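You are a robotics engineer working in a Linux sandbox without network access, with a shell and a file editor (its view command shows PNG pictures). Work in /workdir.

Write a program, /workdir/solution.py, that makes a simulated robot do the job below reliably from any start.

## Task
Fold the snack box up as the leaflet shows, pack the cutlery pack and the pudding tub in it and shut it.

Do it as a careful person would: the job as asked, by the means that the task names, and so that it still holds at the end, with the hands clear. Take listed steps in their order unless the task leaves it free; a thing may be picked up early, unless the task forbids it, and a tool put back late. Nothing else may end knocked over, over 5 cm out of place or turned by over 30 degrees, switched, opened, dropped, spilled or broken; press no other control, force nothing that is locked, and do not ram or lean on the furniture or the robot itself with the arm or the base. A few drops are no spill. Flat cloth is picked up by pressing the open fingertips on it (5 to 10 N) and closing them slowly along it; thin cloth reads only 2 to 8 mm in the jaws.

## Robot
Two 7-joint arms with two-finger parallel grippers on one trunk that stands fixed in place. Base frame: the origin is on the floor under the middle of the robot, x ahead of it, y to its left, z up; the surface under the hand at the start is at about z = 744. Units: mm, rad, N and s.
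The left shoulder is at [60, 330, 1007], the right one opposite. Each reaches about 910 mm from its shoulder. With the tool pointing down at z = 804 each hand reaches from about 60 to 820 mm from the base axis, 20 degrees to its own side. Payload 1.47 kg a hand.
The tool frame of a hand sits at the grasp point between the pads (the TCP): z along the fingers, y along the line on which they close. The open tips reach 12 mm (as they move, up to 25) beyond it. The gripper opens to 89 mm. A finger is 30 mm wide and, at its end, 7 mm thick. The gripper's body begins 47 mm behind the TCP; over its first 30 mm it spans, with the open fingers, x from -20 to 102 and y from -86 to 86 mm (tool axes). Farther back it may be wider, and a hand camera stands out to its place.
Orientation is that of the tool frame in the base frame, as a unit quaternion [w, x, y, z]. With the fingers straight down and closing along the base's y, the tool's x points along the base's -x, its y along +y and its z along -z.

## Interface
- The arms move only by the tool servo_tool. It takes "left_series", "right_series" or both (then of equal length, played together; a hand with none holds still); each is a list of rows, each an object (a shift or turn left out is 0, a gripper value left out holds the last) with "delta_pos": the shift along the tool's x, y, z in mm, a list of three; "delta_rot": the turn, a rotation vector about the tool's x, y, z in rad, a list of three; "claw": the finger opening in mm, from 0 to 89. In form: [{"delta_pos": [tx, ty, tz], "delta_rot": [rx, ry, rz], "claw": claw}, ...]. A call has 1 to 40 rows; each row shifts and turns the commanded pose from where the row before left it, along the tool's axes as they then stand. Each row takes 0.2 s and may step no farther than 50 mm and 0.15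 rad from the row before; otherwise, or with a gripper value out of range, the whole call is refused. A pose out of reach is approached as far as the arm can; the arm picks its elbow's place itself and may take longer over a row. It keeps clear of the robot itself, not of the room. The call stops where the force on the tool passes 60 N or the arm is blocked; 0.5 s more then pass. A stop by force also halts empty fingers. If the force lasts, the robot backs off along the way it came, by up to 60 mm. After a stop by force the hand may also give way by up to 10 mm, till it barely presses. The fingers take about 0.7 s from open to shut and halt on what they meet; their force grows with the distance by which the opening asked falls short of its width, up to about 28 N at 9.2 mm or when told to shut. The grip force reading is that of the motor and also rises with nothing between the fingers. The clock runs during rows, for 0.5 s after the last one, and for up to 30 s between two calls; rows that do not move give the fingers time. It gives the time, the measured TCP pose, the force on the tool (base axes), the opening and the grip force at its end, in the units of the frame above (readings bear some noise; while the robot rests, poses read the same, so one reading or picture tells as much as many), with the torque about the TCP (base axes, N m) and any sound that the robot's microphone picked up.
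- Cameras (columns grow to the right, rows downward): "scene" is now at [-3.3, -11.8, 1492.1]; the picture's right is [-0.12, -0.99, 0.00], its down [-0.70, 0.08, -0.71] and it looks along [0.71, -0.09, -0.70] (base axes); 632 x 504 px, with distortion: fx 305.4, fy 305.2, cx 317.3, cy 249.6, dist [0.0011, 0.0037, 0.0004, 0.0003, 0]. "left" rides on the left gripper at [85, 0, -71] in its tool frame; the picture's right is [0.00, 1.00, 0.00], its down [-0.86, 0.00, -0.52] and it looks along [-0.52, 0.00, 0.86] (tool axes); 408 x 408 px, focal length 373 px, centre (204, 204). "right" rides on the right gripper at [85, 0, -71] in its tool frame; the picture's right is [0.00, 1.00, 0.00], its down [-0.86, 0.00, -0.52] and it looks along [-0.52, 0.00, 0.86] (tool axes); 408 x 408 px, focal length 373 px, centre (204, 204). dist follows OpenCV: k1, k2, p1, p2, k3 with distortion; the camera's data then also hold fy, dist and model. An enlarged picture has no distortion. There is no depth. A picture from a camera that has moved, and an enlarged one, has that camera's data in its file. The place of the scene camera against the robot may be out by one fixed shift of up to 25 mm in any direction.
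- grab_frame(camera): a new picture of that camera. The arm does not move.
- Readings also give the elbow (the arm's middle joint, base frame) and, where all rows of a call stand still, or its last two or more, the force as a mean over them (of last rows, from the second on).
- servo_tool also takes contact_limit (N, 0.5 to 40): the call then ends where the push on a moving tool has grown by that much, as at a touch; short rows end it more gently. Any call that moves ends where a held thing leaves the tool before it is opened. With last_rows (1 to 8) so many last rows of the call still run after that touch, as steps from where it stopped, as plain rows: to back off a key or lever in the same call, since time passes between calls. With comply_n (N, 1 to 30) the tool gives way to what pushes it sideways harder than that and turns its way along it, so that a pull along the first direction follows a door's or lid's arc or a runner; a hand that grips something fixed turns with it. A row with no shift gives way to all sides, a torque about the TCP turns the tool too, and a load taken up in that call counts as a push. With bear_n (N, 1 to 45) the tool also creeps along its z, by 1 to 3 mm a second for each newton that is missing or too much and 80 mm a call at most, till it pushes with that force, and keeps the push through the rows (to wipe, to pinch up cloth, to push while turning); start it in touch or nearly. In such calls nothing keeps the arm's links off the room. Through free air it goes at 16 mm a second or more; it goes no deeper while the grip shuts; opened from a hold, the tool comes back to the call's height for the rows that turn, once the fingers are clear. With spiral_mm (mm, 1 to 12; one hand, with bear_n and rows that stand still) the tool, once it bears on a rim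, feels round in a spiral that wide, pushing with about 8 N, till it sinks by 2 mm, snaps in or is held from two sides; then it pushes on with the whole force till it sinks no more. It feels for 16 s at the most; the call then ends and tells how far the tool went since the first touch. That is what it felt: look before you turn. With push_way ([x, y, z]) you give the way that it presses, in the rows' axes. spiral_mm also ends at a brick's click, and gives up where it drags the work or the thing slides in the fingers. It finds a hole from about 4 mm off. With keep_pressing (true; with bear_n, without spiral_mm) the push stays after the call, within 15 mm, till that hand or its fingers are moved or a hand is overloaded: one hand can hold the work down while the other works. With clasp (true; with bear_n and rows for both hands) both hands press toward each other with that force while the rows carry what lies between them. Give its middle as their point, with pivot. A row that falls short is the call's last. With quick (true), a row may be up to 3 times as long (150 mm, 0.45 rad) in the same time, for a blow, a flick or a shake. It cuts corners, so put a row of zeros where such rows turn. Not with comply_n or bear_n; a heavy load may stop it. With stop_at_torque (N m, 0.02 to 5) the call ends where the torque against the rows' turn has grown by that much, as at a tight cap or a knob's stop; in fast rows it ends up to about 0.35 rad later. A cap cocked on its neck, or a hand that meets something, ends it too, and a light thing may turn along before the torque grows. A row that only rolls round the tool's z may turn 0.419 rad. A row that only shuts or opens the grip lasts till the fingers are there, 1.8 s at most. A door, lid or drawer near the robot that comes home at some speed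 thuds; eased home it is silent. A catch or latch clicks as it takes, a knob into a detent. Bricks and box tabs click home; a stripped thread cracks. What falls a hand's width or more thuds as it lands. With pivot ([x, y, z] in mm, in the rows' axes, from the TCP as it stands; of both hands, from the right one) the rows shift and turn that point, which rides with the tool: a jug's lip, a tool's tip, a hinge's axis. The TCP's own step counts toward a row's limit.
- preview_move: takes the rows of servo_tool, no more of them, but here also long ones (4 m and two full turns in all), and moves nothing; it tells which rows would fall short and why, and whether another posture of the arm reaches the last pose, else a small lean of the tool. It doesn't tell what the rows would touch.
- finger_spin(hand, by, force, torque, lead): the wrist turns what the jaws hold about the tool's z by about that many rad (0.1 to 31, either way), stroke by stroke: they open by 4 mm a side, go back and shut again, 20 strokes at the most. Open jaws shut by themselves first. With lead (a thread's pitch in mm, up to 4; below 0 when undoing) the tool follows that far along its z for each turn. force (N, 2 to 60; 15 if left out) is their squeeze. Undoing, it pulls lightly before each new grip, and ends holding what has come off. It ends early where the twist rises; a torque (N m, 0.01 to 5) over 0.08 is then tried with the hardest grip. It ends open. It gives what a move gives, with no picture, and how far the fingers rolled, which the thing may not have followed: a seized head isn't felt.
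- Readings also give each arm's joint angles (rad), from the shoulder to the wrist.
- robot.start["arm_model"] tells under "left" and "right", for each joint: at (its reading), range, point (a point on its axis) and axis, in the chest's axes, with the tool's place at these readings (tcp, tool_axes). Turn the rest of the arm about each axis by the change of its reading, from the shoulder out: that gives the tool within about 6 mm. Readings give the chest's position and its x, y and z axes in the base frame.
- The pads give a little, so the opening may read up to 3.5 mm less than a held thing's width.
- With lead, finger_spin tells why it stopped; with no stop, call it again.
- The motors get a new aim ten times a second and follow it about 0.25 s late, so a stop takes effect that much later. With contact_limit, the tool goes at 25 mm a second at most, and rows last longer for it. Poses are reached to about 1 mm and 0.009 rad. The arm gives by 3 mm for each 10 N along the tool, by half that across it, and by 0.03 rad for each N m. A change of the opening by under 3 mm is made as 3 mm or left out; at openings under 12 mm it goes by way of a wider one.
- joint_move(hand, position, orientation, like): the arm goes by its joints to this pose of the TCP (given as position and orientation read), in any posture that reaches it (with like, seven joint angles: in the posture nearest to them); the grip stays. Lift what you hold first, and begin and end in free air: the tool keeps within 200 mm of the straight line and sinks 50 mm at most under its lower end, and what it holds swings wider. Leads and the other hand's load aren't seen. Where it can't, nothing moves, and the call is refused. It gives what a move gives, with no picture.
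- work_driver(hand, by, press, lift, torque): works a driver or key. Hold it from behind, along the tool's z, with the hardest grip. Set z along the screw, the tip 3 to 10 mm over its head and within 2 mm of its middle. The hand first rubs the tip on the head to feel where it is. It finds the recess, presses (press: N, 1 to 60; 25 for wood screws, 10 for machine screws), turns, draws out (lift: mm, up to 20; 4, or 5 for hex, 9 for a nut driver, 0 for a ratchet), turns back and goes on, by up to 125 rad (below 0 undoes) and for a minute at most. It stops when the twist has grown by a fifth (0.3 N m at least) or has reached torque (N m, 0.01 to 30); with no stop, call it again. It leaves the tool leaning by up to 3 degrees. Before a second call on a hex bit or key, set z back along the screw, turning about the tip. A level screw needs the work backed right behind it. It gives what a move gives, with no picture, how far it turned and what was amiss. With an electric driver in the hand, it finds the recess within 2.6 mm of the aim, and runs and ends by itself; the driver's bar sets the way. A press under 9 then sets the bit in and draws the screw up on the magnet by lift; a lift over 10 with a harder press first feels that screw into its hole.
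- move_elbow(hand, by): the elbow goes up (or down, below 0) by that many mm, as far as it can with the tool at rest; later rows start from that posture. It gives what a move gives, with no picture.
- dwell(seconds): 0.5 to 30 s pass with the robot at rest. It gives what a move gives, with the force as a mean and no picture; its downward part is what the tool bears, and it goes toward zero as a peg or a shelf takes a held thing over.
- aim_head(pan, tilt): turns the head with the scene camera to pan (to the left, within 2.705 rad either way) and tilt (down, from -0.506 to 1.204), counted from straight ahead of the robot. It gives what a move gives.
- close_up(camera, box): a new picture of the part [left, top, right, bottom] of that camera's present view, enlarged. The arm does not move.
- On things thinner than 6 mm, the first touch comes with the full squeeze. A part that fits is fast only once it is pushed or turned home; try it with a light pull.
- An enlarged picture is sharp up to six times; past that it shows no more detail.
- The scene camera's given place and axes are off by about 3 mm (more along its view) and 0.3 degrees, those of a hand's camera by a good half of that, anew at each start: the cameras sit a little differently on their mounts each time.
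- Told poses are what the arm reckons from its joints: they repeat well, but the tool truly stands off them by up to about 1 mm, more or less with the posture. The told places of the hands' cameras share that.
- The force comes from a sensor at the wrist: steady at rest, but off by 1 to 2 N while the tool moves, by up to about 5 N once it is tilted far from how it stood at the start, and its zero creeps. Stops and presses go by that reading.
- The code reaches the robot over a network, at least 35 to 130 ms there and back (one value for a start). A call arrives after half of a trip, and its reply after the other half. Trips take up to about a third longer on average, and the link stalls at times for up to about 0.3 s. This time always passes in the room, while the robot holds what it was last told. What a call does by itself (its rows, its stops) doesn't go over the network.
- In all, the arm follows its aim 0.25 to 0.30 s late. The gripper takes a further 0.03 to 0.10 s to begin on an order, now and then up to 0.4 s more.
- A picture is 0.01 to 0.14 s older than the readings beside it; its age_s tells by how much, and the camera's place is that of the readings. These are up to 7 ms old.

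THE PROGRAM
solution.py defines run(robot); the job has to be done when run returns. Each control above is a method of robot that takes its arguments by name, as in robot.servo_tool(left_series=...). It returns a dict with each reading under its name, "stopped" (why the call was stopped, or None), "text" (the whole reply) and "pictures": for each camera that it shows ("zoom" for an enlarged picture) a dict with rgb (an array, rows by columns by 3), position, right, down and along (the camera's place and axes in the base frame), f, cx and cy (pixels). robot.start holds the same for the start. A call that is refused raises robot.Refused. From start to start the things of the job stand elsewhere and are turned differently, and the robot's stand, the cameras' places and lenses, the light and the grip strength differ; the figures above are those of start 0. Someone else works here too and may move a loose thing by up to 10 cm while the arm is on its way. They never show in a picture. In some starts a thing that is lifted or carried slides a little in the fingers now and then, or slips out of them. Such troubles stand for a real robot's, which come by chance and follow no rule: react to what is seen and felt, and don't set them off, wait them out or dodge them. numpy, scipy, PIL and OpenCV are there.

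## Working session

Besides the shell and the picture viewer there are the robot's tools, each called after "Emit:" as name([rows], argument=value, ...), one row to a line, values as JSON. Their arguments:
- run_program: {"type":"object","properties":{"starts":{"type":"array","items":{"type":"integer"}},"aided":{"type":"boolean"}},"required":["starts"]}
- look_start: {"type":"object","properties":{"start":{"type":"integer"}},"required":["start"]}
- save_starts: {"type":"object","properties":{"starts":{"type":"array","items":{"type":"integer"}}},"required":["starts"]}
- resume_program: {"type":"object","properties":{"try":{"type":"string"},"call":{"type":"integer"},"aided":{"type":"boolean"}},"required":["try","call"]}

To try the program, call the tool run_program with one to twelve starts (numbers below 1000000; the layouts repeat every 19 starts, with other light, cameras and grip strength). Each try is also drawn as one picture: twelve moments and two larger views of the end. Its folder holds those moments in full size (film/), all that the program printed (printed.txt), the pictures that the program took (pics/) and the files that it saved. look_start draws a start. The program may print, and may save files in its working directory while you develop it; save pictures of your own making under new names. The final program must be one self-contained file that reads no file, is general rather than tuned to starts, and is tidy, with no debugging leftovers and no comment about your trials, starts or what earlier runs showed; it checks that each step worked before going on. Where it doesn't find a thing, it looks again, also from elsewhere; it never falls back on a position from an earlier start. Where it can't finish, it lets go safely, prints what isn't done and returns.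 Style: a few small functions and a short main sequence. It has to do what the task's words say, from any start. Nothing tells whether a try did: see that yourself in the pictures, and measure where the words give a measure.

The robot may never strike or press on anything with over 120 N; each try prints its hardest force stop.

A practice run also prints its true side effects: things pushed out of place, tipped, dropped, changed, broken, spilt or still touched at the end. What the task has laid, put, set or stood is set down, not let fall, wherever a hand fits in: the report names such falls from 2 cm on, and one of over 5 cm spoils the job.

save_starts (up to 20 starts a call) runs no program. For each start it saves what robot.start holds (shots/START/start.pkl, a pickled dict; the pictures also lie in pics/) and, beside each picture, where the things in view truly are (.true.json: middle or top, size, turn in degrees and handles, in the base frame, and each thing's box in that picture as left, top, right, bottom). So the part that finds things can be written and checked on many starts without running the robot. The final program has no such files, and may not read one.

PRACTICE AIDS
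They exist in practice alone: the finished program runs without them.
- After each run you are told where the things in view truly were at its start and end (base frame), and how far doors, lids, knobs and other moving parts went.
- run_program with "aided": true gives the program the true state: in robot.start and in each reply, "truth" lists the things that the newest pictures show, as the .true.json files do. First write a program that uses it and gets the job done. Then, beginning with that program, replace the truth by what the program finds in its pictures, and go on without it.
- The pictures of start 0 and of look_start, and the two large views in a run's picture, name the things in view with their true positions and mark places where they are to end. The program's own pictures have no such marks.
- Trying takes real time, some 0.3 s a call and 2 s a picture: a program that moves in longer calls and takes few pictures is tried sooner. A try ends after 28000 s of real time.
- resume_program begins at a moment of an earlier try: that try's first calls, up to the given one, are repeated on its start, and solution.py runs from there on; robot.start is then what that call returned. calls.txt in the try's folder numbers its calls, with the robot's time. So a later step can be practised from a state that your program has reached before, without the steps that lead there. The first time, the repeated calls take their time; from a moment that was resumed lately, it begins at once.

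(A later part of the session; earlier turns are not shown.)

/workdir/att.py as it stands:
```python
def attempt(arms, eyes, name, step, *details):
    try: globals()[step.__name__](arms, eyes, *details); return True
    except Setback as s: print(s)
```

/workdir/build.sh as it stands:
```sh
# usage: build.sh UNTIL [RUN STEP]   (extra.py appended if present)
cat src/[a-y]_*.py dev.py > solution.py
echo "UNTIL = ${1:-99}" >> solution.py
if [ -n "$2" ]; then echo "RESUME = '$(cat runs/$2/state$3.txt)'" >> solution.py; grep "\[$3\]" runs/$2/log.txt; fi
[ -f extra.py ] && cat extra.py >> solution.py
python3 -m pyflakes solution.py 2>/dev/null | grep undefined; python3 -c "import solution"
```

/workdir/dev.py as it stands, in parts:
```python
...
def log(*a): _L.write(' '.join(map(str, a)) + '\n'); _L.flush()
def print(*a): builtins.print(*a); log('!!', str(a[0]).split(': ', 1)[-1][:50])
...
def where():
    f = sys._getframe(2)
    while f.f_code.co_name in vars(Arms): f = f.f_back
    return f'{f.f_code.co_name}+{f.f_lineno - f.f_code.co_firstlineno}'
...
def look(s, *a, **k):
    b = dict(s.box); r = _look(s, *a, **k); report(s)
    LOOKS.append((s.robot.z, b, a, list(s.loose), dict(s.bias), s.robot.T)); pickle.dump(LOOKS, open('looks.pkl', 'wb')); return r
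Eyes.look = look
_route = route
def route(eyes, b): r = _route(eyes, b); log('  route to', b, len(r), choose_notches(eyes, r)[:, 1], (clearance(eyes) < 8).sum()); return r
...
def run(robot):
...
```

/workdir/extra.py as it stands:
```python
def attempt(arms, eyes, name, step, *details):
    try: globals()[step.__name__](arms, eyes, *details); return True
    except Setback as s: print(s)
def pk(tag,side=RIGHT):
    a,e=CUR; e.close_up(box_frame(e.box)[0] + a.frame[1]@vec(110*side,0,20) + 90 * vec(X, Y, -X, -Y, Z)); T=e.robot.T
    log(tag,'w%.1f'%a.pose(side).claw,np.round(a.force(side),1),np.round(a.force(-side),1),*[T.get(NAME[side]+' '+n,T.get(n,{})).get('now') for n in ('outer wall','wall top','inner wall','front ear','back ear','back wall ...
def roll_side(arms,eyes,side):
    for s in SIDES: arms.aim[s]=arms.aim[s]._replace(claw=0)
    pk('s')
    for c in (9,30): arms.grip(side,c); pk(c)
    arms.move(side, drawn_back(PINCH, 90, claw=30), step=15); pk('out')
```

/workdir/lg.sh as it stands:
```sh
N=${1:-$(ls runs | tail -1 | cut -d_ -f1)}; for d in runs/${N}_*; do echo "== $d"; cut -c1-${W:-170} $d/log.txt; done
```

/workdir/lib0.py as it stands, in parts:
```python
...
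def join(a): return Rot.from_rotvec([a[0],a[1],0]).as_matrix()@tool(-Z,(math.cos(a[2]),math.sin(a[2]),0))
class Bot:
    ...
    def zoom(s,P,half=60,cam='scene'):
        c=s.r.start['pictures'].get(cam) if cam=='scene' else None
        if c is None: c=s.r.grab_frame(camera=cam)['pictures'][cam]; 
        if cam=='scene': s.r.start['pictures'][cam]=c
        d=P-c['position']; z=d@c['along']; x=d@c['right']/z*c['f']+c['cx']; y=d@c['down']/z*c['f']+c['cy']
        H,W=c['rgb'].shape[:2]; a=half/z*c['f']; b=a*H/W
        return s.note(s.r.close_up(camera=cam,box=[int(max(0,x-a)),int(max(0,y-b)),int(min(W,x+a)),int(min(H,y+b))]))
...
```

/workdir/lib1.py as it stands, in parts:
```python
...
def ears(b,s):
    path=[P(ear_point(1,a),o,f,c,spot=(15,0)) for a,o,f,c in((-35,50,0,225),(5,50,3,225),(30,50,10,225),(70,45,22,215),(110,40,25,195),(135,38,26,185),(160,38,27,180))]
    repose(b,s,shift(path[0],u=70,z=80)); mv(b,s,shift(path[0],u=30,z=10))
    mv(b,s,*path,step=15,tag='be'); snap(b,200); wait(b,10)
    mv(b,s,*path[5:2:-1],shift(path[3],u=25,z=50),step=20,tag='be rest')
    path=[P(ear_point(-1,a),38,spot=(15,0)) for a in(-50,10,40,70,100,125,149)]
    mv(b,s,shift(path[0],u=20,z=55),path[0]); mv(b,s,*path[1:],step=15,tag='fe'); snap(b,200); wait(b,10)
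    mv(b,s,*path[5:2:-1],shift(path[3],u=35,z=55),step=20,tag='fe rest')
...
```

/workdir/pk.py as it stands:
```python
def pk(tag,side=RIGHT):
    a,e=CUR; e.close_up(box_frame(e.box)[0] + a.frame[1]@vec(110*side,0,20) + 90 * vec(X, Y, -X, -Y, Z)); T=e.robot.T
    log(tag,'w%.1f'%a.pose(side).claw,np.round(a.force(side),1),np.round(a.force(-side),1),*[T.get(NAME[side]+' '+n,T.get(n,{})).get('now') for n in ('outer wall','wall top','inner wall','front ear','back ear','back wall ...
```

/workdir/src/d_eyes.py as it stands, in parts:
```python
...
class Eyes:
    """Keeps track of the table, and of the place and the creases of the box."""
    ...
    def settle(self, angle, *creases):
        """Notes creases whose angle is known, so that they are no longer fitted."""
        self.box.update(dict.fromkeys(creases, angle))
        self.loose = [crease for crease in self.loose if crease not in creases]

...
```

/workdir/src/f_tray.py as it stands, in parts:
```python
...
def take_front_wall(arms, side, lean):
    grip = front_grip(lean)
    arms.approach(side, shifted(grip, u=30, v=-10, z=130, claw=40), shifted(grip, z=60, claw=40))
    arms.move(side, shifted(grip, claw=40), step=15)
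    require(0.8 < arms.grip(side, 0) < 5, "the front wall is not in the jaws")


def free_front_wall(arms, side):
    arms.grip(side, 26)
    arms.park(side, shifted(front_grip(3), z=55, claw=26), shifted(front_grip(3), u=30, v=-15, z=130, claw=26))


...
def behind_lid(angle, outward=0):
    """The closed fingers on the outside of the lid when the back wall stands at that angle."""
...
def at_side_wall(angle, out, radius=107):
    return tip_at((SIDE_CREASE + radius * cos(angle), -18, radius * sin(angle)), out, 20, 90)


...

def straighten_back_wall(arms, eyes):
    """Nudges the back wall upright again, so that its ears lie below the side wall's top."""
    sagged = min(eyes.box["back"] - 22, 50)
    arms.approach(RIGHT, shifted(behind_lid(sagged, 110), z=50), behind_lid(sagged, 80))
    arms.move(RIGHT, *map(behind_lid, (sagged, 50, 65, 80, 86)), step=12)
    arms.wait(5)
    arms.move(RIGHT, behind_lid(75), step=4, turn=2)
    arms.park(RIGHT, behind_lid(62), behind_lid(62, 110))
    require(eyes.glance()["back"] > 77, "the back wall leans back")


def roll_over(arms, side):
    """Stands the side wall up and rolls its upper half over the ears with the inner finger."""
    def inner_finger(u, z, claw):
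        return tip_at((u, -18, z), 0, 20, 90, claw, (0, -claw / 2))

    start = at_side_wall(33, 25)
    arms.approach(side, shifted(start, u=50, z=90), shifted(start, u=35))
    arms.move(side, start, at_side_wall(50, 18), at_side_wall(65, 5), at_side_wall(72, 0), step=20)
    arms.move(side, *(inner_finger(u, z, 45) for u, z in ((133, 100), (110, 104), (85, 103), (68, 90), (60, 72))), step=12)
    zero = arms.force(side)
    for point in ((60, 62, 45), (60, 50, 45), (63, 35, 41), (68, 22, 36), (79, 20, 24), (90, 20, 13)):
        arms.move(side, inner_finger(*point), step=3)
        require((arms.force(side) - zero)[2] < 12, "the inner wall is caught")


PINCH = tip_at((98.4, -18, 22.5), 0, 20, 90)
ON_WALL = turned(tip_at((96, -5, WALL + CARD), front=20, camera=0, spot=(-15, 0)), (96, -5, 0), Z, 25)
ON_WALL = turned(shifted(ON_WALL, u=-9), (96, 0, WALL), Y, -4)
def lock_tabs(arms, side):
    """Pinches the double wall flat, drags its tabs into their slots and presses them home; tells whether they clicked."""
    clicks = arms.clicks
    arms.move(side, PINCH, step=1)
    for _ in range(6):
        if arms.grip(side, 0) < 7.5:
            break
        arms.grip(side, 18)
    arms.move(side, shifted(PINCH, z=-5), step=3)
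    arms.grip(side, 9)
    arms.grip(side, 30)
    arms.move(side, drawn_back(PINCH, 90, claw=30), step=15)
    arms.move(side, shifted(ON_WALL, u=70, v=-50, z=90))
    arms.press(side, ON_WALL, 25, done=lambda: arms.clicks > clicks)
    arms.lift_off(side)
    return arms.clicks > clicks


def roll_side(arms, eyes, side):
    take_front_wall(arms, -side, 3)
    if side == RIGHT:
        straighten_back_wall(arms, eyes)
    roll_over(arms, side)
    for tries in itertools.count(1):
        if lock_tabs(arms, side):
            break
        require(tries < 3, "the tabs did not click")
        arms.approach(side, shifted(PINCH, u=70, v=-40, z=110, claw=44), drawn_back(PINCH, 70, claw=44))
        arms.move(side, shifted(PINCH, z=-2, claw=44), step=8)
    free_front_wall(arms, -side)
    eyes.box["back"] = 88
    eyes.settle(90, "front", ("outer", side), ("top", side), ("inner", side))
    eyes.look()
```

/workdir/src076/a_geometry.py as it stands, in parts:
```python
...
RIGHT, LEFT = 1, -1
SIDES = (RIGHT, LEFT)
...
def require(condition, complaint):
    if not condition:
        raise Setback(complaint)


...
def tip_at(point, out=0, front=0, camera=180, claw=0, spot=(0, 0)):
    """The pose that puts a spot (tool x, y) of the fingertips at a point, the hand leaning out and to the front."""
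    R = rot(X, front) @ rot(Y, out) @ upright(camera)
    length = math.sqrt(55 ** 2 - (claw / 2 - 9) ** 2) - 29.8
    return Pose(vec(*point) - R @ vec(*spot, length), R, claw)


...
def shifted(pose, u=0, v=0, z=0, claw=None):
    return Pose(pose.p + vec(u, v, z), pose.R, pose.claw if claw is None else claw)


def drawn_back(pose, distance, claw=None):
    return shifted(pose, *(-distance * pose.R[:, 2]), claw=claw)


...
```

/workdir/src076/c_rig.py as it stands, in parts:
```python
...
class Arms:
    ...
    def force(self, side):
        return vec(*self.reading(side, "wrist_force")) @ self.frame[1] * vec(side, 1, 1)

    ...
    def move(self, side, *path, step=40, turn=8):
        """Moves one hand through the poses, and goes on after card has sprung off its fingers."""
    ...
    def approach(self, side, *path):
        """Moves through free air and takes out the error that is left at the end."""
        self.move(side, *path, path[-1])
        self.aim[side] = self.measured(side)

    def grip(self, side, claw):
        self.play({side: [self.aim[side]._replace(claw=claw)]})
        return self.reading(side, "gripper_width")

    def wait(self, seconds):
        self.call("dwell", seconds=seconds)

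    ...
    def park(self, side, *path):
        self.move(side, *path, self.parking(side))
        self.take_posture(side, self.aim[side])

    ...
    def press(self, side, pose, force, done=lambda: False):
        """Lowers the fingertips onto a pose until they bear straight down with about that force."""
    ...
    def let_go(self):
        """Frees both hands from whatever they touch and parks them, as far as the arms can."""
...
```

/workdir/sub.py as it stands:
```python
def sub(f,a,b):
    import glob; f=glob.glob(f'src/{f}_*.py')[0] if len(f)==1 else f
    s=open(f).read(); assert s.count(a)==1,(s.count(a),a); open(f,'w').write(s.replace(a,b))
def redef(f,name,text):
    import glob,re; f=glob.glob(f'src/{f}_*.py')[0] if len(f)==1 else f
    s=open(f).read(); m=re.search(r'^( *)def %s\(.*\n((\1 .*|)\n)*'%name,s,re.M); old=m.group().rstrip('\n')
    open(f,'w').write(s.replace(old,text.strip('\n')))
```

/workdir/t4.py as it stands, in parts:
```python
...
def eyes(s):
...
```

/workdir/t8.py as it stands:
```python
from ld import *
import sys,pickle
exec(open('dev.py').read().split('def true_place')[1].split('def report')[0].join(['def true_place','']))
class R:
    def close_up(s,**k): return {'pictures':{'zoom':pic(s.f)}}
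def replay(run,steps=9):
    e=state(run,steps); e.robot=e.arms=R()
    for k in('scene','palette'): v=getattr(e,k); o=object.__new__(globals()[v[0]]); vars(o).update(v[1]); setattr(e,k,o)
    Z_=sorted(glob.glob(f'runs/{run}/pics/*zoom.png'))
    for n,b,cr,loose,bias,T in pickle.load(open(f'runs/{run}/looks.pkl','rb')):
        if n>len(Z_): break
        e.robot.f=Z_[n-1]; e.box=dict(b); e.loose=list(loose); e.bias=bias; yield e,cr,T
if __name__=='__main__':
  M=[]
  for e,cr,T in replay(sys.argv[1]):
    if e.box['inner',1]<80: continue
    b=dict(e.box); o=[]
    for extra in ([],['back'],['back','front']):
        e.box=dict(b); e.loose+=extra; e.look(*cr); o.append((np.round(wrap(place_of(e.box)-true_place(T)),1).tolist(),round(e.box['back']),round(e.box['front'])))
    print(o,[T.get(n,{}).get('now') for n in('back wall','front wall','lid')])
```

View /workdir/m.png

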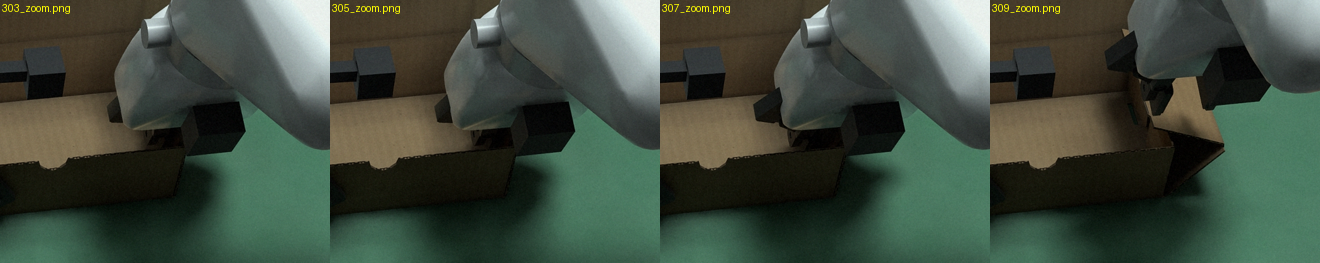

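```bash
cd /workdir && python3 - <<'E'
from sub import *
redef('f','straighten_back_wall','''
def straighten_back_wall(arms, eyes):
    """Nudges the back wall upright again, so that its ears lie below the side wall's top."""
    push, angle = 87, eyes.box["back"]
    for _ in range(3):
        sagged = min(angle - 22, 50)
        arms.approach(RIGHT, shifted(behind_lid(sagged, 110), z=50), behind_lid(sagged, 80))
        arms.move(RIGHT, *map(behind_lid, (sagged, 50, 65, 80, push)), step=12)
        arms.wait(5)
        arms.move(RIGHT, behind_lid(75), step=4, turn=2)
        arms.park(RIGHT, behind_lid(62), behind_lid(62, 110))
        angle = eyes.glance()["back"]
        if angle > 85.5:
            return
        push += min(86 - angle, 5)
    require(angle > 80, "the back wall leans back")
''')
redef('f','roll_over','''
def inner_finger(u, z, claw=45):
    return tip_at((u, -18, z), 0, 20, 90, claw, (0, -claw / 2))


def stand_up(arms, side):
    """Stands the straight side wall up and bends its upper half over the ears."""
    start = at_side_wall(33, 25)
    arms.approach(side, shifted(start, u=50, z=90), shifted(start, u=35))
    arms.move(side, start, at_side_wall(50, 18), at_side_wall(65, 5), at_side_wall(72, 0), step=20)
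    arms.move(side, *map(inner_finger, (133, 110, 85, 68, 60), (100, 104, 103, 90, 72)), step=12)


def stand_up_again(arms, side):
    """Stands a side wall up that has already been rolled, with the outer finger low against it."""
    path = [tip_at((u, -18, z), out, 20, 90, claw, (0, claw / 2)) for u, z, out, claw in (
        (190, 14, 55, 89), (165, 14, 55, 89), (140, 24, 50, 89), (122, 42, 40, 85), (105, 50, 35, 70), (105, 54, 15, 48))]
    arms.approach(side, shifted(path[0], u=50, z=90), shifted(path[0], u=35, z=10))
    arms.move(side, *path, step=8, turn=4)


def roll_down(arms, side):
    zero = arms.force(side)
    for point in ((60, 60), (60, 50), (63, 35, 41), (68, 22, 36), (79, 20, 24), (90, 20, 13)):
        arms.move(side, inner_finger(*point), step=3)
        require((arms.force(side) - zero)[2] < 12, "the inner wall is caught")
''')
redef('f','roll_side','''
def roll_side(arms, eyes, side):
    take_front_wall(arms, -side, 3)
    if side == RIGHT:
        straighten_back_wall(arms, eyes)
    (stand_up_again if eyes.box["inner", side] else stand_up)(arms, side)
    roll_down(arms, side)
    eyes.settle(55, ("top", side), ("inner", side))
    lock_tabs(arms, side)
    free_front_wall(arms, -side)
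    eyes.box["back"] = 88
    eyes.settle(90, "front", ("outer", side), ("top", side), ("inner", side))
    eyes.look()
''')
sub('f','presses them home; tells whether they clicked.','presses them home.')
sub('f','    return arms.clicks > clicks','    require(arms.clicks > clicks, "the tabs did not click")')
sub('dev.py','_route = route','''_glance = Eyes.glance
def glance(s, *a):
    r = _glance(s, *a)
    if 'straight' in where(): log('  back %.1f' % r['back'], s.robot.T.get('back wall', {}).get('now'))
    return r
Eyes.glance = glance
_route = route''')
E
cat > t13.py <<'E'
from t8 import *
from multiprocessing import Pool
def job(run):
    o=[run[1:]]; prev=None; Zs=sorted(glob.glob(f'runs/{run}/pics/*zoom.png'))
    for e,cr,T in replay(run):
        if not cr or cr==('base',) and 0: continue
        f=e.robot.f; e.look(*cr); o.append('/'.join('%d'%e.box[c] for c in cr))
        if ('outer',1) in cr:
            e.settle(90,('back ear',1)); i=Zs.index(f)+1; e.robot.f=Zs[i]; o.append('[%.1f]'%e.glance()['back'])
    return ' '.join(o)
print('\n'.join(Pool(8).map(job,[r[5:] for r in sorted(glob.glob('runs/076*')+glob.glob('runs/081*'))])))
E
python3 t13.py
cat att.py pk.py - > extra.py <<'E'
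_rs=roll_side
def roll_side(arms,eyes,side):
    for s in SIDES: arms.aim[s]=arms.aim[s]._replace(claw=0)
    for c in (9,30): arms.grip(side,c)
    arms.move(side, drawn_back(PINCH, 90, claw=30), step=15)
    arms.move(side, shifted(ON_WALL, u=70, v=-50, z=90))
    with suppress(Setback): arms.press(side, ON_WALL, 25)
    eyes.settle(55, ("top", side), ("inner", side)); arms.let_go(); eyes.look()
    _m=arms.move
    def mv(s,*p,**k):
        if where()=='stand_up_again+5':
            for q in p: _m(s,q,**k); pk('up')
        else: _m(s,*p,**k)
    arms.move=mv
    _rs(arms,eyes,side)
E
sh build.sh 11 081_start5 10
```

```text
76_start1 90 0 29 90 44/91 44/92 [81.8] 90 95 96 0/40
76_start11 90 0 29 86 44/90 122/89 [85.7]
76_start2 90 0 28 87 44/92 44/91 [85.5]
76_start6 90 0 28 88 43/93 43/90 [87.2]
76_start7 90 0 29 94 44/90 44/89 [89.3]
76_start9 90 0 28 87 44/92 44/89 [84.2] 90 95 89 0/38
81_start11 90 0 30 86 44/70 70/68 44/89 [82.9] 40 96 90 90 90
81_start2 90 0 29 87 44/89 45/93 [85.5] 90 95 100 0/99
81_start5 90 0 29 88 0/1 44/90 43/92 [81.6]
81_start6 90 0 29 87 44/90 43/87 [82.5] 90 95 100 0/106 56/47 30/9
81_start7 90 0 28 93 44/90 44/89 [90.1] 90 96 79 0/62 57/49 58/1
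81_start8 90 1 13 13 34 87 44/93 43/87 [87.0] 90 94 100 0/58
#233 t=580 [10] lock the right wall
```

Emit:
resume_program(try="081_start5", call=255, aided=true)

```text
start 5: the program ran to its end; ended at 734 s after 65 calls; force stops 0; side effects: snack box front is still touched; picture: runs/087_start5/film.png
truly, at the start (base frame, mm): snack box middle [550.0, -377.0, 751.0], turned -106.0 degrees; cutlery pack middle [693.0, 66.0, 766.0], turned -81.0 degrees; snack box inside top [554.0, -379.0, 752.0], turned -106.0 degrees; pudding tub middle [788.0, -32.0, 776.0], turned -169.0 degrees; snack box right front ear middle [432.0, -473.0, 751.0], turned to -0.0 degrees (shut 90.0, open 0.0); snack box right outer wall middle [514.0, -504.0, 751.0], turned to -0.0 degrees (shut 90.0, open 0.0); snack box right wall top middle [505.0, -537.0, 751.0], turned to -0.0 degrees (shut 90.0, open 0.0); snack box front wall middle [464.0, -353.0, 751.0], turned to 0.0 degrees (shut 90.0, open 0.0); snack box right inner wall middle [496.0, -568.0, 751.0], turned to 0.0 degrees (shut 90.0, open 0.0); snack box right back ear middle [601.0, -521.0, 751.0], turned to 0.0 degrees (shut 90.0, open 0.0); snack box back wall middle [636.0, -402.0, 751.0], turned to -0.0 degrees (shut 90.0, open 0.0); snack box left front ear middle [500.0, -234.0, 751.0], turned to -0.0 degrees (shut 90.0, open 0.0); snack box left outer wall middle [586.0, -251.0, 751.0], turned to -0.0 degrees (shut 90.0, open 0.0); snack box right lid wing middle [691.0, -538.0, 751.0], turned to 0.0 degrees (shut 90.0, open 0.0); snack box lid middle [721.0, -426.0, 751.0], turned to 0.0 degrees (shut 90.0, open 0.0); snack box left wall top middle [595.0, -218.0, 751.0], turned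 to 0.0 degrees (shut 90.0, open 0.0)
truly, at the end (base frame, mm): snack box middle [585.0, -237.0, 751.0], turned -97.0 degrees; snack box inside top [589.0, -238.0, 752.0], turned -97.0 degrees; snack box left front ear middle [562.0, -138.0, 782.0], turned to 95.2 degrees (shut 90.0, open 0.0); snack box front wall middle [525.0, -230.0, 782.0], turned to 87.1 degrees (shut 90.0, open 0.0); snack box left outer wall middle [599.0, -115.0, 772.0], turned to 43.2 degrees (shut 90.0, open 0.0); snack box left back ear middle [629.0, -147.0, 781.0], turned to 96.6 degrees (shut 90.0, open 0.0); snack box back wall middle [644.0, -244.0, 782.0], turned to 87.8 degrees (shut 90.0, open 0.0); snack box left inner wall middle [605.0, -68.0, 819.0], turned to 1.2 degrees (shut 90.0, open 0.0); snack box right front ear middle [539.0, -330.0, 782.0], turned to 93.2 degrees (shut 90.0, open 0.0); snack box lid middle [646.0, -245.0, 870.0], turned to 1.2 degrees (shut 90.0, open 0.0); snack box left lid wing middle [659.0, -130.0, 872.0], turned to 0.5 degrees (shut 90.0, open 0.0); snack box right inner wall middle [572.0, -348.0, 816.0], turned to 63.3 degrees (shut 90.0, open 0.0); snack box right back ear middle [607.0, -338.0, 781.0], turned to 93.6 degrees (shut 90.0, open 0.0); snack box right outer wall middle [570.0, -357.0, 775.0], turned to 51.2 degrees (shut 90.0, open 0.0); snack box right wall top middle [568.0, -376.0, 802.0], turned to 42.8 degrees (shut 90.0, open 0.0); snack box tuck flap middle [647.0, -245.0, 956.0], turned to -0.0 degrees (shut 90.0, open 0.0)
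truly, parts that move: snack box right front ear turns from 90 (shut) to 0 (open) degrees: -0 at the start, -0 to 96.2 on the way, 93.2 at the end; snack box right outer wall turns from 90 (shut) to 0 (open) degrees: -0 at the start, -0 to 90 on the way, 51.2 at the end; snack box right wall top turns from 90 (shut) to 0 (open) degrees: -0 at the start, -0 to 73.1 on the way, 42.8 at the end; snack box front wall turns from 90 (shut) to 0 (open) degrees: 0 at the start, 0 to 91.7 on the way, 87.1 at the end; snack box right inner wall turns from 90 (shut) to 0 (open) degrees: 0 at the start, 0 to 107.4 on the way, 63.3 at the end; snack box right back ear turns from 90 (shut) to 0 (open) degrees: 0 at the start, 0 to 93.6 on the way, 93.6 at the end; snack box back wall turns from 90 (shut) to 0 (open) degrees: -0 at the start, -0 to 89.4 on the way, 87.8 at the end; snack box left front ear turns from 90 (shut) to 0 (open) degrees: -0 at the start, -0 to 95.3 on the way, 95.2 at the end
the tabs did not click
```

```bash
cd /workdir && W=150 sh lg.sh
```

```text
== runs/087_start5
#233 t=0 [10] lock the right wall
  box 586 -238 -96.7 err 0.8 -1.0 -0.4 z0.3 back=85 Ro=49/51 Rt=55/43 Ri=55/61 Lo=43/43 Lfe=90/95 Lbe=90/97
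  back 90.4 88.7
up w88.8 [ 0.6 -1.2  0.5] [-0.3 -0.4 -0.4] 50.2 43.8 61.1 92.7 93.5 88.6 87.1 [-1.4  0.6  0.2]
up w88.8 [ 0.5 -0.9  1. ] [-0.2 -0.4 -0.5] 50.2 43.8 61.1 92.7 93.5 88.6 87.1 [-1.1  0.6  0.2]
up w88.8 [ 0.3 -1.2  0.6] [-0.4 -0.7 -0.4] 50.2 43.8 61.1 92.7 93.5 88.6 87.1 [-1.4  0.6  0.2]
up w84.8 [ 0.2 -1.1  0.2] [-0.1 -0.4 -0.5] 65.6 43.8 61.1 92.7 None 88.5 87.0 [-1.1  1.   0.1]
up w70.0 [ 1.  -0.9  0.1] [ 0.4 -0.8 -0.4] 85.4 43.8 61.0 92.7 None 88.4 87.1 [-1.1  1.   0.1]
up w48.0 [ 1.  -0.9  0.1] [ 0.1 -0.3 -0.3] 85.7 43.8 61.0 92.9 None 88.2 87.1 [-0.9  1.   0. ]
!! the tabs did not click
GAVE UP
```

```bash
cd /workdir; ls; wc -l src/*; cat extra.py; cat att.py; cat pk.py; cat build.sh
```

```text
att.py
build.sh
col.py
crit.txt
dev.py
dev_survey.py
dur.sh
extra.py
fake.py
fitc.py
fmap.pkl
fmap.py
goals.txt
kin.py
l.sh
lay.pkl
lay.py
ld.py
lg.sh
lib0.py
lib1.py
lib1_good.py
lib1_old.py
log.txt
m.png
m0.png
m1.png
main.py
marks.pkl
mk.sh
mont.py
need.py
p.py
pics
pk.py
pr.sh
rect.py
routes.pkl
runs
s.sh
shots
solution.py
src
src076
start0
sub.py
t1.py
t10.py
t11.py
t12.py
t13.py
t2.py
t3.py
t4.py
t5.py
t6.py
t7.py
t8.py
t9.py
top.py
  161 src/a_geometry.py
  153 src/b_vision.py
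  164 src/c_rig.py
   96 src/d_eyes.py
  216 src/e_placing.py
  247 src/f_tray.py
  127 src/g_packing.py
  106 src/h_lid.py
   49 src/i_main.py
 1319 total
def attempt(arms, eyes, name, step, *details):
    try: globals()[step.__name__](arms, eyes, *details); return True
    except Setback as s: print(s)
def pk(tag,side=RIGHT):
    a,e=CUR; e.close_up(box_frame(e.box)[0] + a.frame[1]@vec(110*side,0,20) + 90 * vec(X, Y, -X, -Y, Z)); T=e.robot.T
    log(tag,'w%.1f'%a.pose(side).claw,np.round(a.force(side),1),np.round(a.force(-side),1),*[T.get(NAME[side]+' '+n,T.get(n,{})).get('now') for n in ('outer wall','wall top','inner wall','front ear','back ear','back wall','front wall')],np.round(true_place(T)-place_of(e.box),1))
_rs=roll_side
def roll_side(arms,eyes,side):
    for s in SIDES: arms.aim[s]=arms.aim[s]._replace(claw=0)
    for c in (9,30): arms.grip(side,c)
    arms.move(side, drawn_back(PINCH, 90, claw=30), step=15)
    arms.move(side, shifted(ON_WALL, u=70, v=-50, z=90))
    with suppress(Setback): arms.press(side, ON_WALL, 25)
    eyes.settle(55, ("top", side), ("inner", side)); arms.let_go(); eyes.look()
    _m=arms.move
    def mv(s,*p,**k):
        if where()=='stand_up_again+5':
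            for q in p: _m(s,q,**k); pk('up')
        else: _m(s,*p,**k)
    arms.move=mv
    _rs(arms,eyes,side)
def attempt(arms, eyes, name, step, *details):
    try: globals()[step.__name__](arms, eyes, *details); return True
    except Setback as s: print(s)
def pk(tag,side=RIGHT):
    a,e=CUR; e.close_up(box_frame(e.box)[0] + a.frame[1]@vec(110*side,0,20) + 90 * vec(X, Y, -X, -Y, Z)); T=e.robot.T
    log(tag,'w%.1f'%a.pose(side).claw,np.round(a.force(side),1),np.round(a.force(-side),1),*[T.get(NAME[side]+' '+n,T.get(n,{})).get('now') for n in ('outer wall','wall top','inner wall','front ear','back ear','back wall','front wall')],np.round(true_place(T)-place_of(e.box),1))
# usage: build.sh UNTIL [RUN STEP]   (extra.py appended if present)
cat src/[a-y]_*.py dev.py > solution.py
echo "UNTIL = ${1:-99}" >> solution.py
if [ -n "$2" ]; then echo "RESUME = '$(cat runs/$2/state$3.txt)'" >> solution.py; grep "\[$3\]" runs/$2/log.txt; fi
[ -f extra.py ] && cat extra.py >> solution.py
python3 -m pyflakes solution.py 2>/dev/null | grep undefined; python3 -c "import solution"
```

```bash
cd /workdir; cat src/a_geometry.py src/c_rig.py
```

```text
"""Folds the snack box, packs the cutlery pack and the pudding tub, and shuts the lid.

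Lengths are in mm and angles in degrees. The box frame has its origin on the table under the
middle of the base panel, u to the right, v toward the lid and z up. Hand poses are written for
the right hand (side +1) and are mirrored in u for the left hand (side -1).
"""
import itertools
import math
import re
from collections import namedtuple
from contextlib import suppress

import cv2
import numpy as np
from scipy.ndimage import map_coordinates
from scipy.spatial.transform import Rotation

RIGHT, LEFT = 1, -1
SIDES = (RIGHT, LEFT)
NAME = {RIGHT: "right", LEFT: "left"}
X, Y, Z = np.eye(3)


class Setback(Exception):
    """A step did not work out; it may be tried again."""


def require(condition, complaint):
    if not condition:
        raise Setback(complaint)


# ---------------------------------------------------------------- geometry

Pose = namedtuple("Pose", "p R claw")


def vec(*values):
    return np.array(values, float)


def unit(v):
    return v / np.linalg.norm(v)


def sin(angle):
    return math.sin(math.radians(angle))


def cos(angle):
    return math.cos(math.radians(angle))


def bearing(v):
    return math.degrees(math.atan2(v[1], v[0]))


def wrap(angle, period=360):
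    return (angle + period / 2) % period - period / 2


def rot(axis, angle):
    return cv2.Rodrigues(axis * math.radians(angle))[0]


def turn_between(a, b):
    return Rotation.from_matrix(a.T @ b).as_rotvec()


def upright(camera):
    """Tool axes with the fingers straight down and the hand camera on that bearing."""
    return rot(Z, camera) * vec(1, -1, -1)


def tip_at(point, out=0, front=0, camera=180, claw=0, spot=(0, 0)):
    """The pose that puts a spot (tool x, y) of the fingertips at a point, the hand leaning out and to the front."""
    R = rot(X, front) @ rot(Y, out) @ upright(camera)
    length = math.sqrt(55 ** 2 - (claw / 2 - 9) ** 2) - 29.8
    return Pose(vec(*point) - R @ vec(*spot, length), R, claw)


def turned(pose, pivot, axis, angle):
    Q, pivot = rot(axis, angle), vec(*pivot)
    return Pose(pivot + Q @ (pose.p - pivot), Q @ pose.R, pose.claw)


def shifted(pose, u=0, v=0, z=0, claw=None):
    return Pose(pose.p + vec(u, v, z), pose.R, pose.claw if claw is None else claw)


def drawn_back(pose, distance, claw=None):
    return shifted(pose, *(-distance * pose.R[:, 2]), claw=claw)


# ---------------------------------------------------------------- the blank

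Panel = namedtuple("Panel", "parent hinge axis outline")
CREASE, SIDE_CREASE, EAR_CREASE = 58.5, 100.85, 98.5
WALL, LID, CARD = 62.2, 114.3, 1.5


def make_panels():
    """The panels of the flat blank, parents first, keyed by name or by (name, side).

    The base and the back wall each turn up from the table about the crease between them.
    """
    def flat(points):
        return np.array([(u, v, CARD / 2) for u, v in points])

    def middle(parent, v, half):
        return Panel(parent, vec(0, v, CARD / 2), np.sign(v) * X, flat(half + [(-a, b) for a, b in half[::-1]]))

    panels = {
        "base": middle(None, CREASE, [(SIDE_CREASE, -CREASE), (SIDE_CREASE, CREASE)])._replace(axis=-X),
        "front": middle("base", -CREASE, [(98.5, -CREASE), (98.5, -120.3)]),
        "back": middle(None, CREASE, [(98.5, CREASE), (98.5, 120.7)]),
        "lid": middle("back", 120.7, [(93, 120.7), (93, 235)]),
        "flap": middle("lid", 235, [(88.5, 235), (88.5, 276), (81, 288), (70, 292.3)]),
    }
    ear = [(EAR_CREASE, 120.3), (130, 116.5), (153, 103.5), (153, 63), (EAR_CREASE, 61)]
    for side in SIDES:
        for name, parent, outline in (
                ("front ear", "front", [(u, -v) for u, v in ear]),
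                ("back ear", "back", ear),
                ("outer", "base", [(SIDE_CREASE, -59), (162.9, -59), (162.9, 59), (SIDE_CREASE, 59)]),
                ("top", ("outer", side), [(162.9, -56.5), (167.7, -56.5), (167.7, 56.5), (162.9, 56.5)]),
                ("inner", ("top", side), [(167.7, -56.5), (229, -53.5), (229, 53.5), (167.7, 56.5)]),
                ("wing", "lid", [(93, 123), (108.5, 125.5), (120.5, 134), (146.7, 171.5), (146.7, 211.5), (93, 231)])):
            points = flat([(side * u, v) for u, v in outline])
            panels[name, side] = Panel(parent, points[0], -side * Y, points)
    return panels


PANELS = make_panels()
PLACE = ("x", "y", "yaw")


def flat_blank(x, y, z, yaw):
    """A state of the box: its place on the table, its apparent size and the angle of every crease."""
    return {"x": x, "y": y, "z": z, "yaw": yaw, "size": 1.0, **dict.fromkeys(PANELS, 0.0)}


def place_of(box):
    return vec(box["x"], box["y"], wrap(box["yaw"] + 90) - 90)


def box_frame(box):
    return vec(box["x"], box["y"], box["z"]), rot(Z, box["yaw"])


def outlines(box):
    """The outline of every panel in the base frame."""
    origin, R = box_frame(box)
    frames, result = {None: (origin, R * box["size"])}, {}
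    for key, panel in PANELS.items():
        origin, R = frames[panel.parent]
        Q = R @ rot(panel.axis, max(box[key], 0))
        frames[key] = origin + (R - Q) @ panel.hinge, Q
        result[key] = frames[key][0] + panel.outline @ Q.T
    return result


# ---------------------------------------------------------------- moving

SHOULDER = {side: vec(60, -330 * side, 1007) for side in SIDES}
WRIST = 225
PARK = tip_at((290, -40, 200), out=15, camera=90, claw=30)


def lean_and_roll(R, side):
    """Splits tool axes into a lean and a camera bearing that never crosses the wrist's end stop."""
    axis = np.cross(-Z, R[:, 2])
    size = np.linalg.norm(axis)
    lean = axis * math.degrees(math.atan2(size, -R[2, 2])) / max(size, 1e-9)
    return vec(*lean[:2], 35 * side + wrap(bearing(rot(lean, -1) @ R[:, 0]) - 35 * side))


def between(side, start, goal, step, turn):
    """Evenly spaced poses from start to goal, at most step mm and turn degrees apart."""
    a, b = lean_and_roll(start.R, side), lean_and_roll(goal.R, side)
    swing = np.linalg.norm((b - a)[:2]) + abs(b[2] - a[2])
    count = math.ceil(max(np.linalg.norm(goal.p - start.p) / step, swing / turn, 1))
    for share in np.arange(1, count + 1) / count:
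        *lean, roll = a + (b - a) * share
        yield Pose(start.p + (goal.p - start.p) * share, rot(vec(*lean, 0), 1) @ upright(roll), goal.claw)


def servo_row(start, goal):
    return {"delta_pos": (start.R.T @ (goal.p - start.p)).tolist(),
            "delta_rot": turn_between(start.R, goal.R).tolist(), "claw": float(goal.claw)}


class Arms:
    """Both arms. Poses and forces are given in the box frame, mirrored for the left hand."""

    def __init__(self, robot, frame):
        self.robot, self.frame, self.readings, self.clicks = robot, frame, robot.start, 0
        self.aim = {side: self.measured(side) for side in SIDES}

    def call(self, tool, **arguments):
        self.readings = getattr(self.robot, tool)(**arguments)
        self.clicks += str(self.readings.get("heard")).count("click")
        return self.readings["stopped"]

    def reading(self, side, name):
        return self.readings[f"{NAME[side]}_{name}"]

    def measured(self, side):
        R = Rotation.from_quat(np.roll(self.reading(side, "orientation"), -1)).as_matrix()
        return Pose(vec(*self.reading(side, "position")), R, np.clip(self.reading(side, "gripper_width"), 0, 89))

    def to_base(self, side, pose):
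        axes = self.frame[1] * vec(side, 1, 1)
        return Pose(self.frame[0] + axes @ pose.p, axes @ pose.R * vec(1, side, 1), pose.claw)

    def to_box(self, side, pose):
        axes = (self.frame[1] * vec(side, 1, 1)).T
        return Pose(axes @ (pose.p - self.frame[0]), axes @ pose.R * vec(1, side, 1), pose.claw)

    def pose(self, side):
        return self.to_box(side, self.measured(side))

    def force(self, side):
        return vec(*self.reading(side, "wrist_force")) @ self.frame[1] * vec(side, 1, 1)

    def upper_arm(self, side):
        """Points that enclose the arm from the shoulder to the elbow."""
        corners = vec(*itertools.product((-100, 100), repeat=3))
        return np.vstack([SHOULDER[side] + corners, self.reading(side, "elbow") + corners])

    def play(self, series, **options):
        """Plays equally long lists of base-frame poses; tells whether a touch ended them."""
        while all(series.values()):
            rows = {f"{NAME[side]}_series": list(map(servo_row, [self.aim[side], *poses], poses[:40]))
                    for side, poses in series.items()}
            stopped = self.call("servo_tool", **rows, **options)
            if stopped:
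                self.aim = {side: self.measured(side) for side in SIDES}
                return stopped
            self.aim.update({side: poses[:40][-1] for side, poses in series.items()})
            series = {side: poses[40:] for side, poses in series.items()}
        for side in series:
            if np.linalg.norm(self.measured(side).p - self.aim[side].p) > 25:
                self.aim[side] = self.measured(side)
                return f"the {NAME[side]} hand fell short"
        return None

    def waypoints(self, side, goals, step, turn):
        return [pose for a, b in zip([self.aim[side], *goals], goals) for pose in between(side, a, b, step, turn)]

    def move(self, side, *path, step=40, turn=8):
        """Moves one hand through the poses, and goes on after card has sprung off its fingers."""
        goals, other = [self.to_base(side, pose) for pose in path], self.aim[-side]
        for _ in range(3):
            goals = self.waypoints(side, goals, step, turn)
            stopped = self.play({side: goals})
            if not stopped:
                return
            if "left the tool" not in stopped:
                break
            self.play({-side: [other]})
            goals = goals[int(re.search(r"\d+|$", stopped).group() or 1) - 1:]
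        raise Setback(stopped)

    def approach(self, side, *path):
        """Moves through free air and takes out the error that is left at the end."""
        self.move(side, *path, path[-1])
        self.aim[side] = self.measured(side)

    def grip(self, side, claw):
        self.play({side: [self.aim[side]._replace(claw=claw)]})
        return self.reading(side, "gripper_width")

    def wait(self, seconds):
        self.call("dwell", seconds=seconds)

    def parking(self, side):
        """A pose beside the box, not so near the robot that the elbow would stick out behind."""
        pose = self.to_base(side, PARK)
        return self.to_box(side, shifted(pose, max(0, 410 - pose.p[0])))

    def park(self, side, *path):
        self.move(side, *path, self.parking(side))
        self.take_posture(side, self.aim[side])

    def take_posture(self, side, goal):
        """Goes to a base-frame pose by the joints, and ends with the elbow up."""
        ahead = bearing(drawn_back(goal, WRIST).p - SHOULDER[side])
        like = np.radians([side * ahead, 10, 0, 120, 0, 50, side * (ahead - lean_and_roll(goal.R, side)[2])])
        stopped = self.call("joint_move", hand=NAME[side], position=goal.p.tolist(), like=like.tolist(),
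                            orientation=np.roll(Rotation.from_matrix(goal.R).as_quat(), 1).tolist())
        self.aim[side] = self.measured(side)
        require(not stopped, stopped)

    def feel_way(self, side, *path, step=4):
        """Moves slowly through the poses; tells whether the hand met something on the way."""
        return self.play({side: self.waypoints(side, [self.to_base(side, pose) for pose in path], step, 2)}, contact_limit=5)

    def press(self, side, pose, force, done=lambda: False):
        """Lowers the fingertips onto a pose until they bear straight down with about that force."""
        self.approach(side, shifted(pose, u=15, z=60), shifted(pose, z=14))
        zero, offset = self.force(side), vec(0, 0, 3)
        while self.pose(side).p[2] > pose.p[2] - 8 and offset[2] > -35:
            self.move(side, shifted(pose, *offset), step=4)
            error = self.force(side) - zero - force * Z
            if error[2] > -0.15 * force or done():
                return
            offset += np.clip(0.5 * error, -4, 4)
        raise Setback("there was nothing to press on")

    def lift_off(self, side):
        self.move(side, shifted(self.pose(side), z=12, claw=0), step=6)
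        self.park(side, shifted(self.pose(side), u=30, z=100, claw=0))

    def let_go(self):
        """Frees both hands from whatever they touch and parks them, as far as the arms can."""
        self.aim = {side: self.measured(side) for side in SIDES}
        for side in SIDES:
            with suppress(Setback, self.robot.Refused):
                self.grip(side, min(self.aim[side].claw + 14, 89))
                self.move(side, drawn_back(self.pose(side), 70), step=10)
        for side in SIDES:
            with suppress(Setback, self.robot.Refused):
                self.park(side, shifted(self.pose(side), z=max(0, PARK.p[2] - self.pose(side).p[2])))
```

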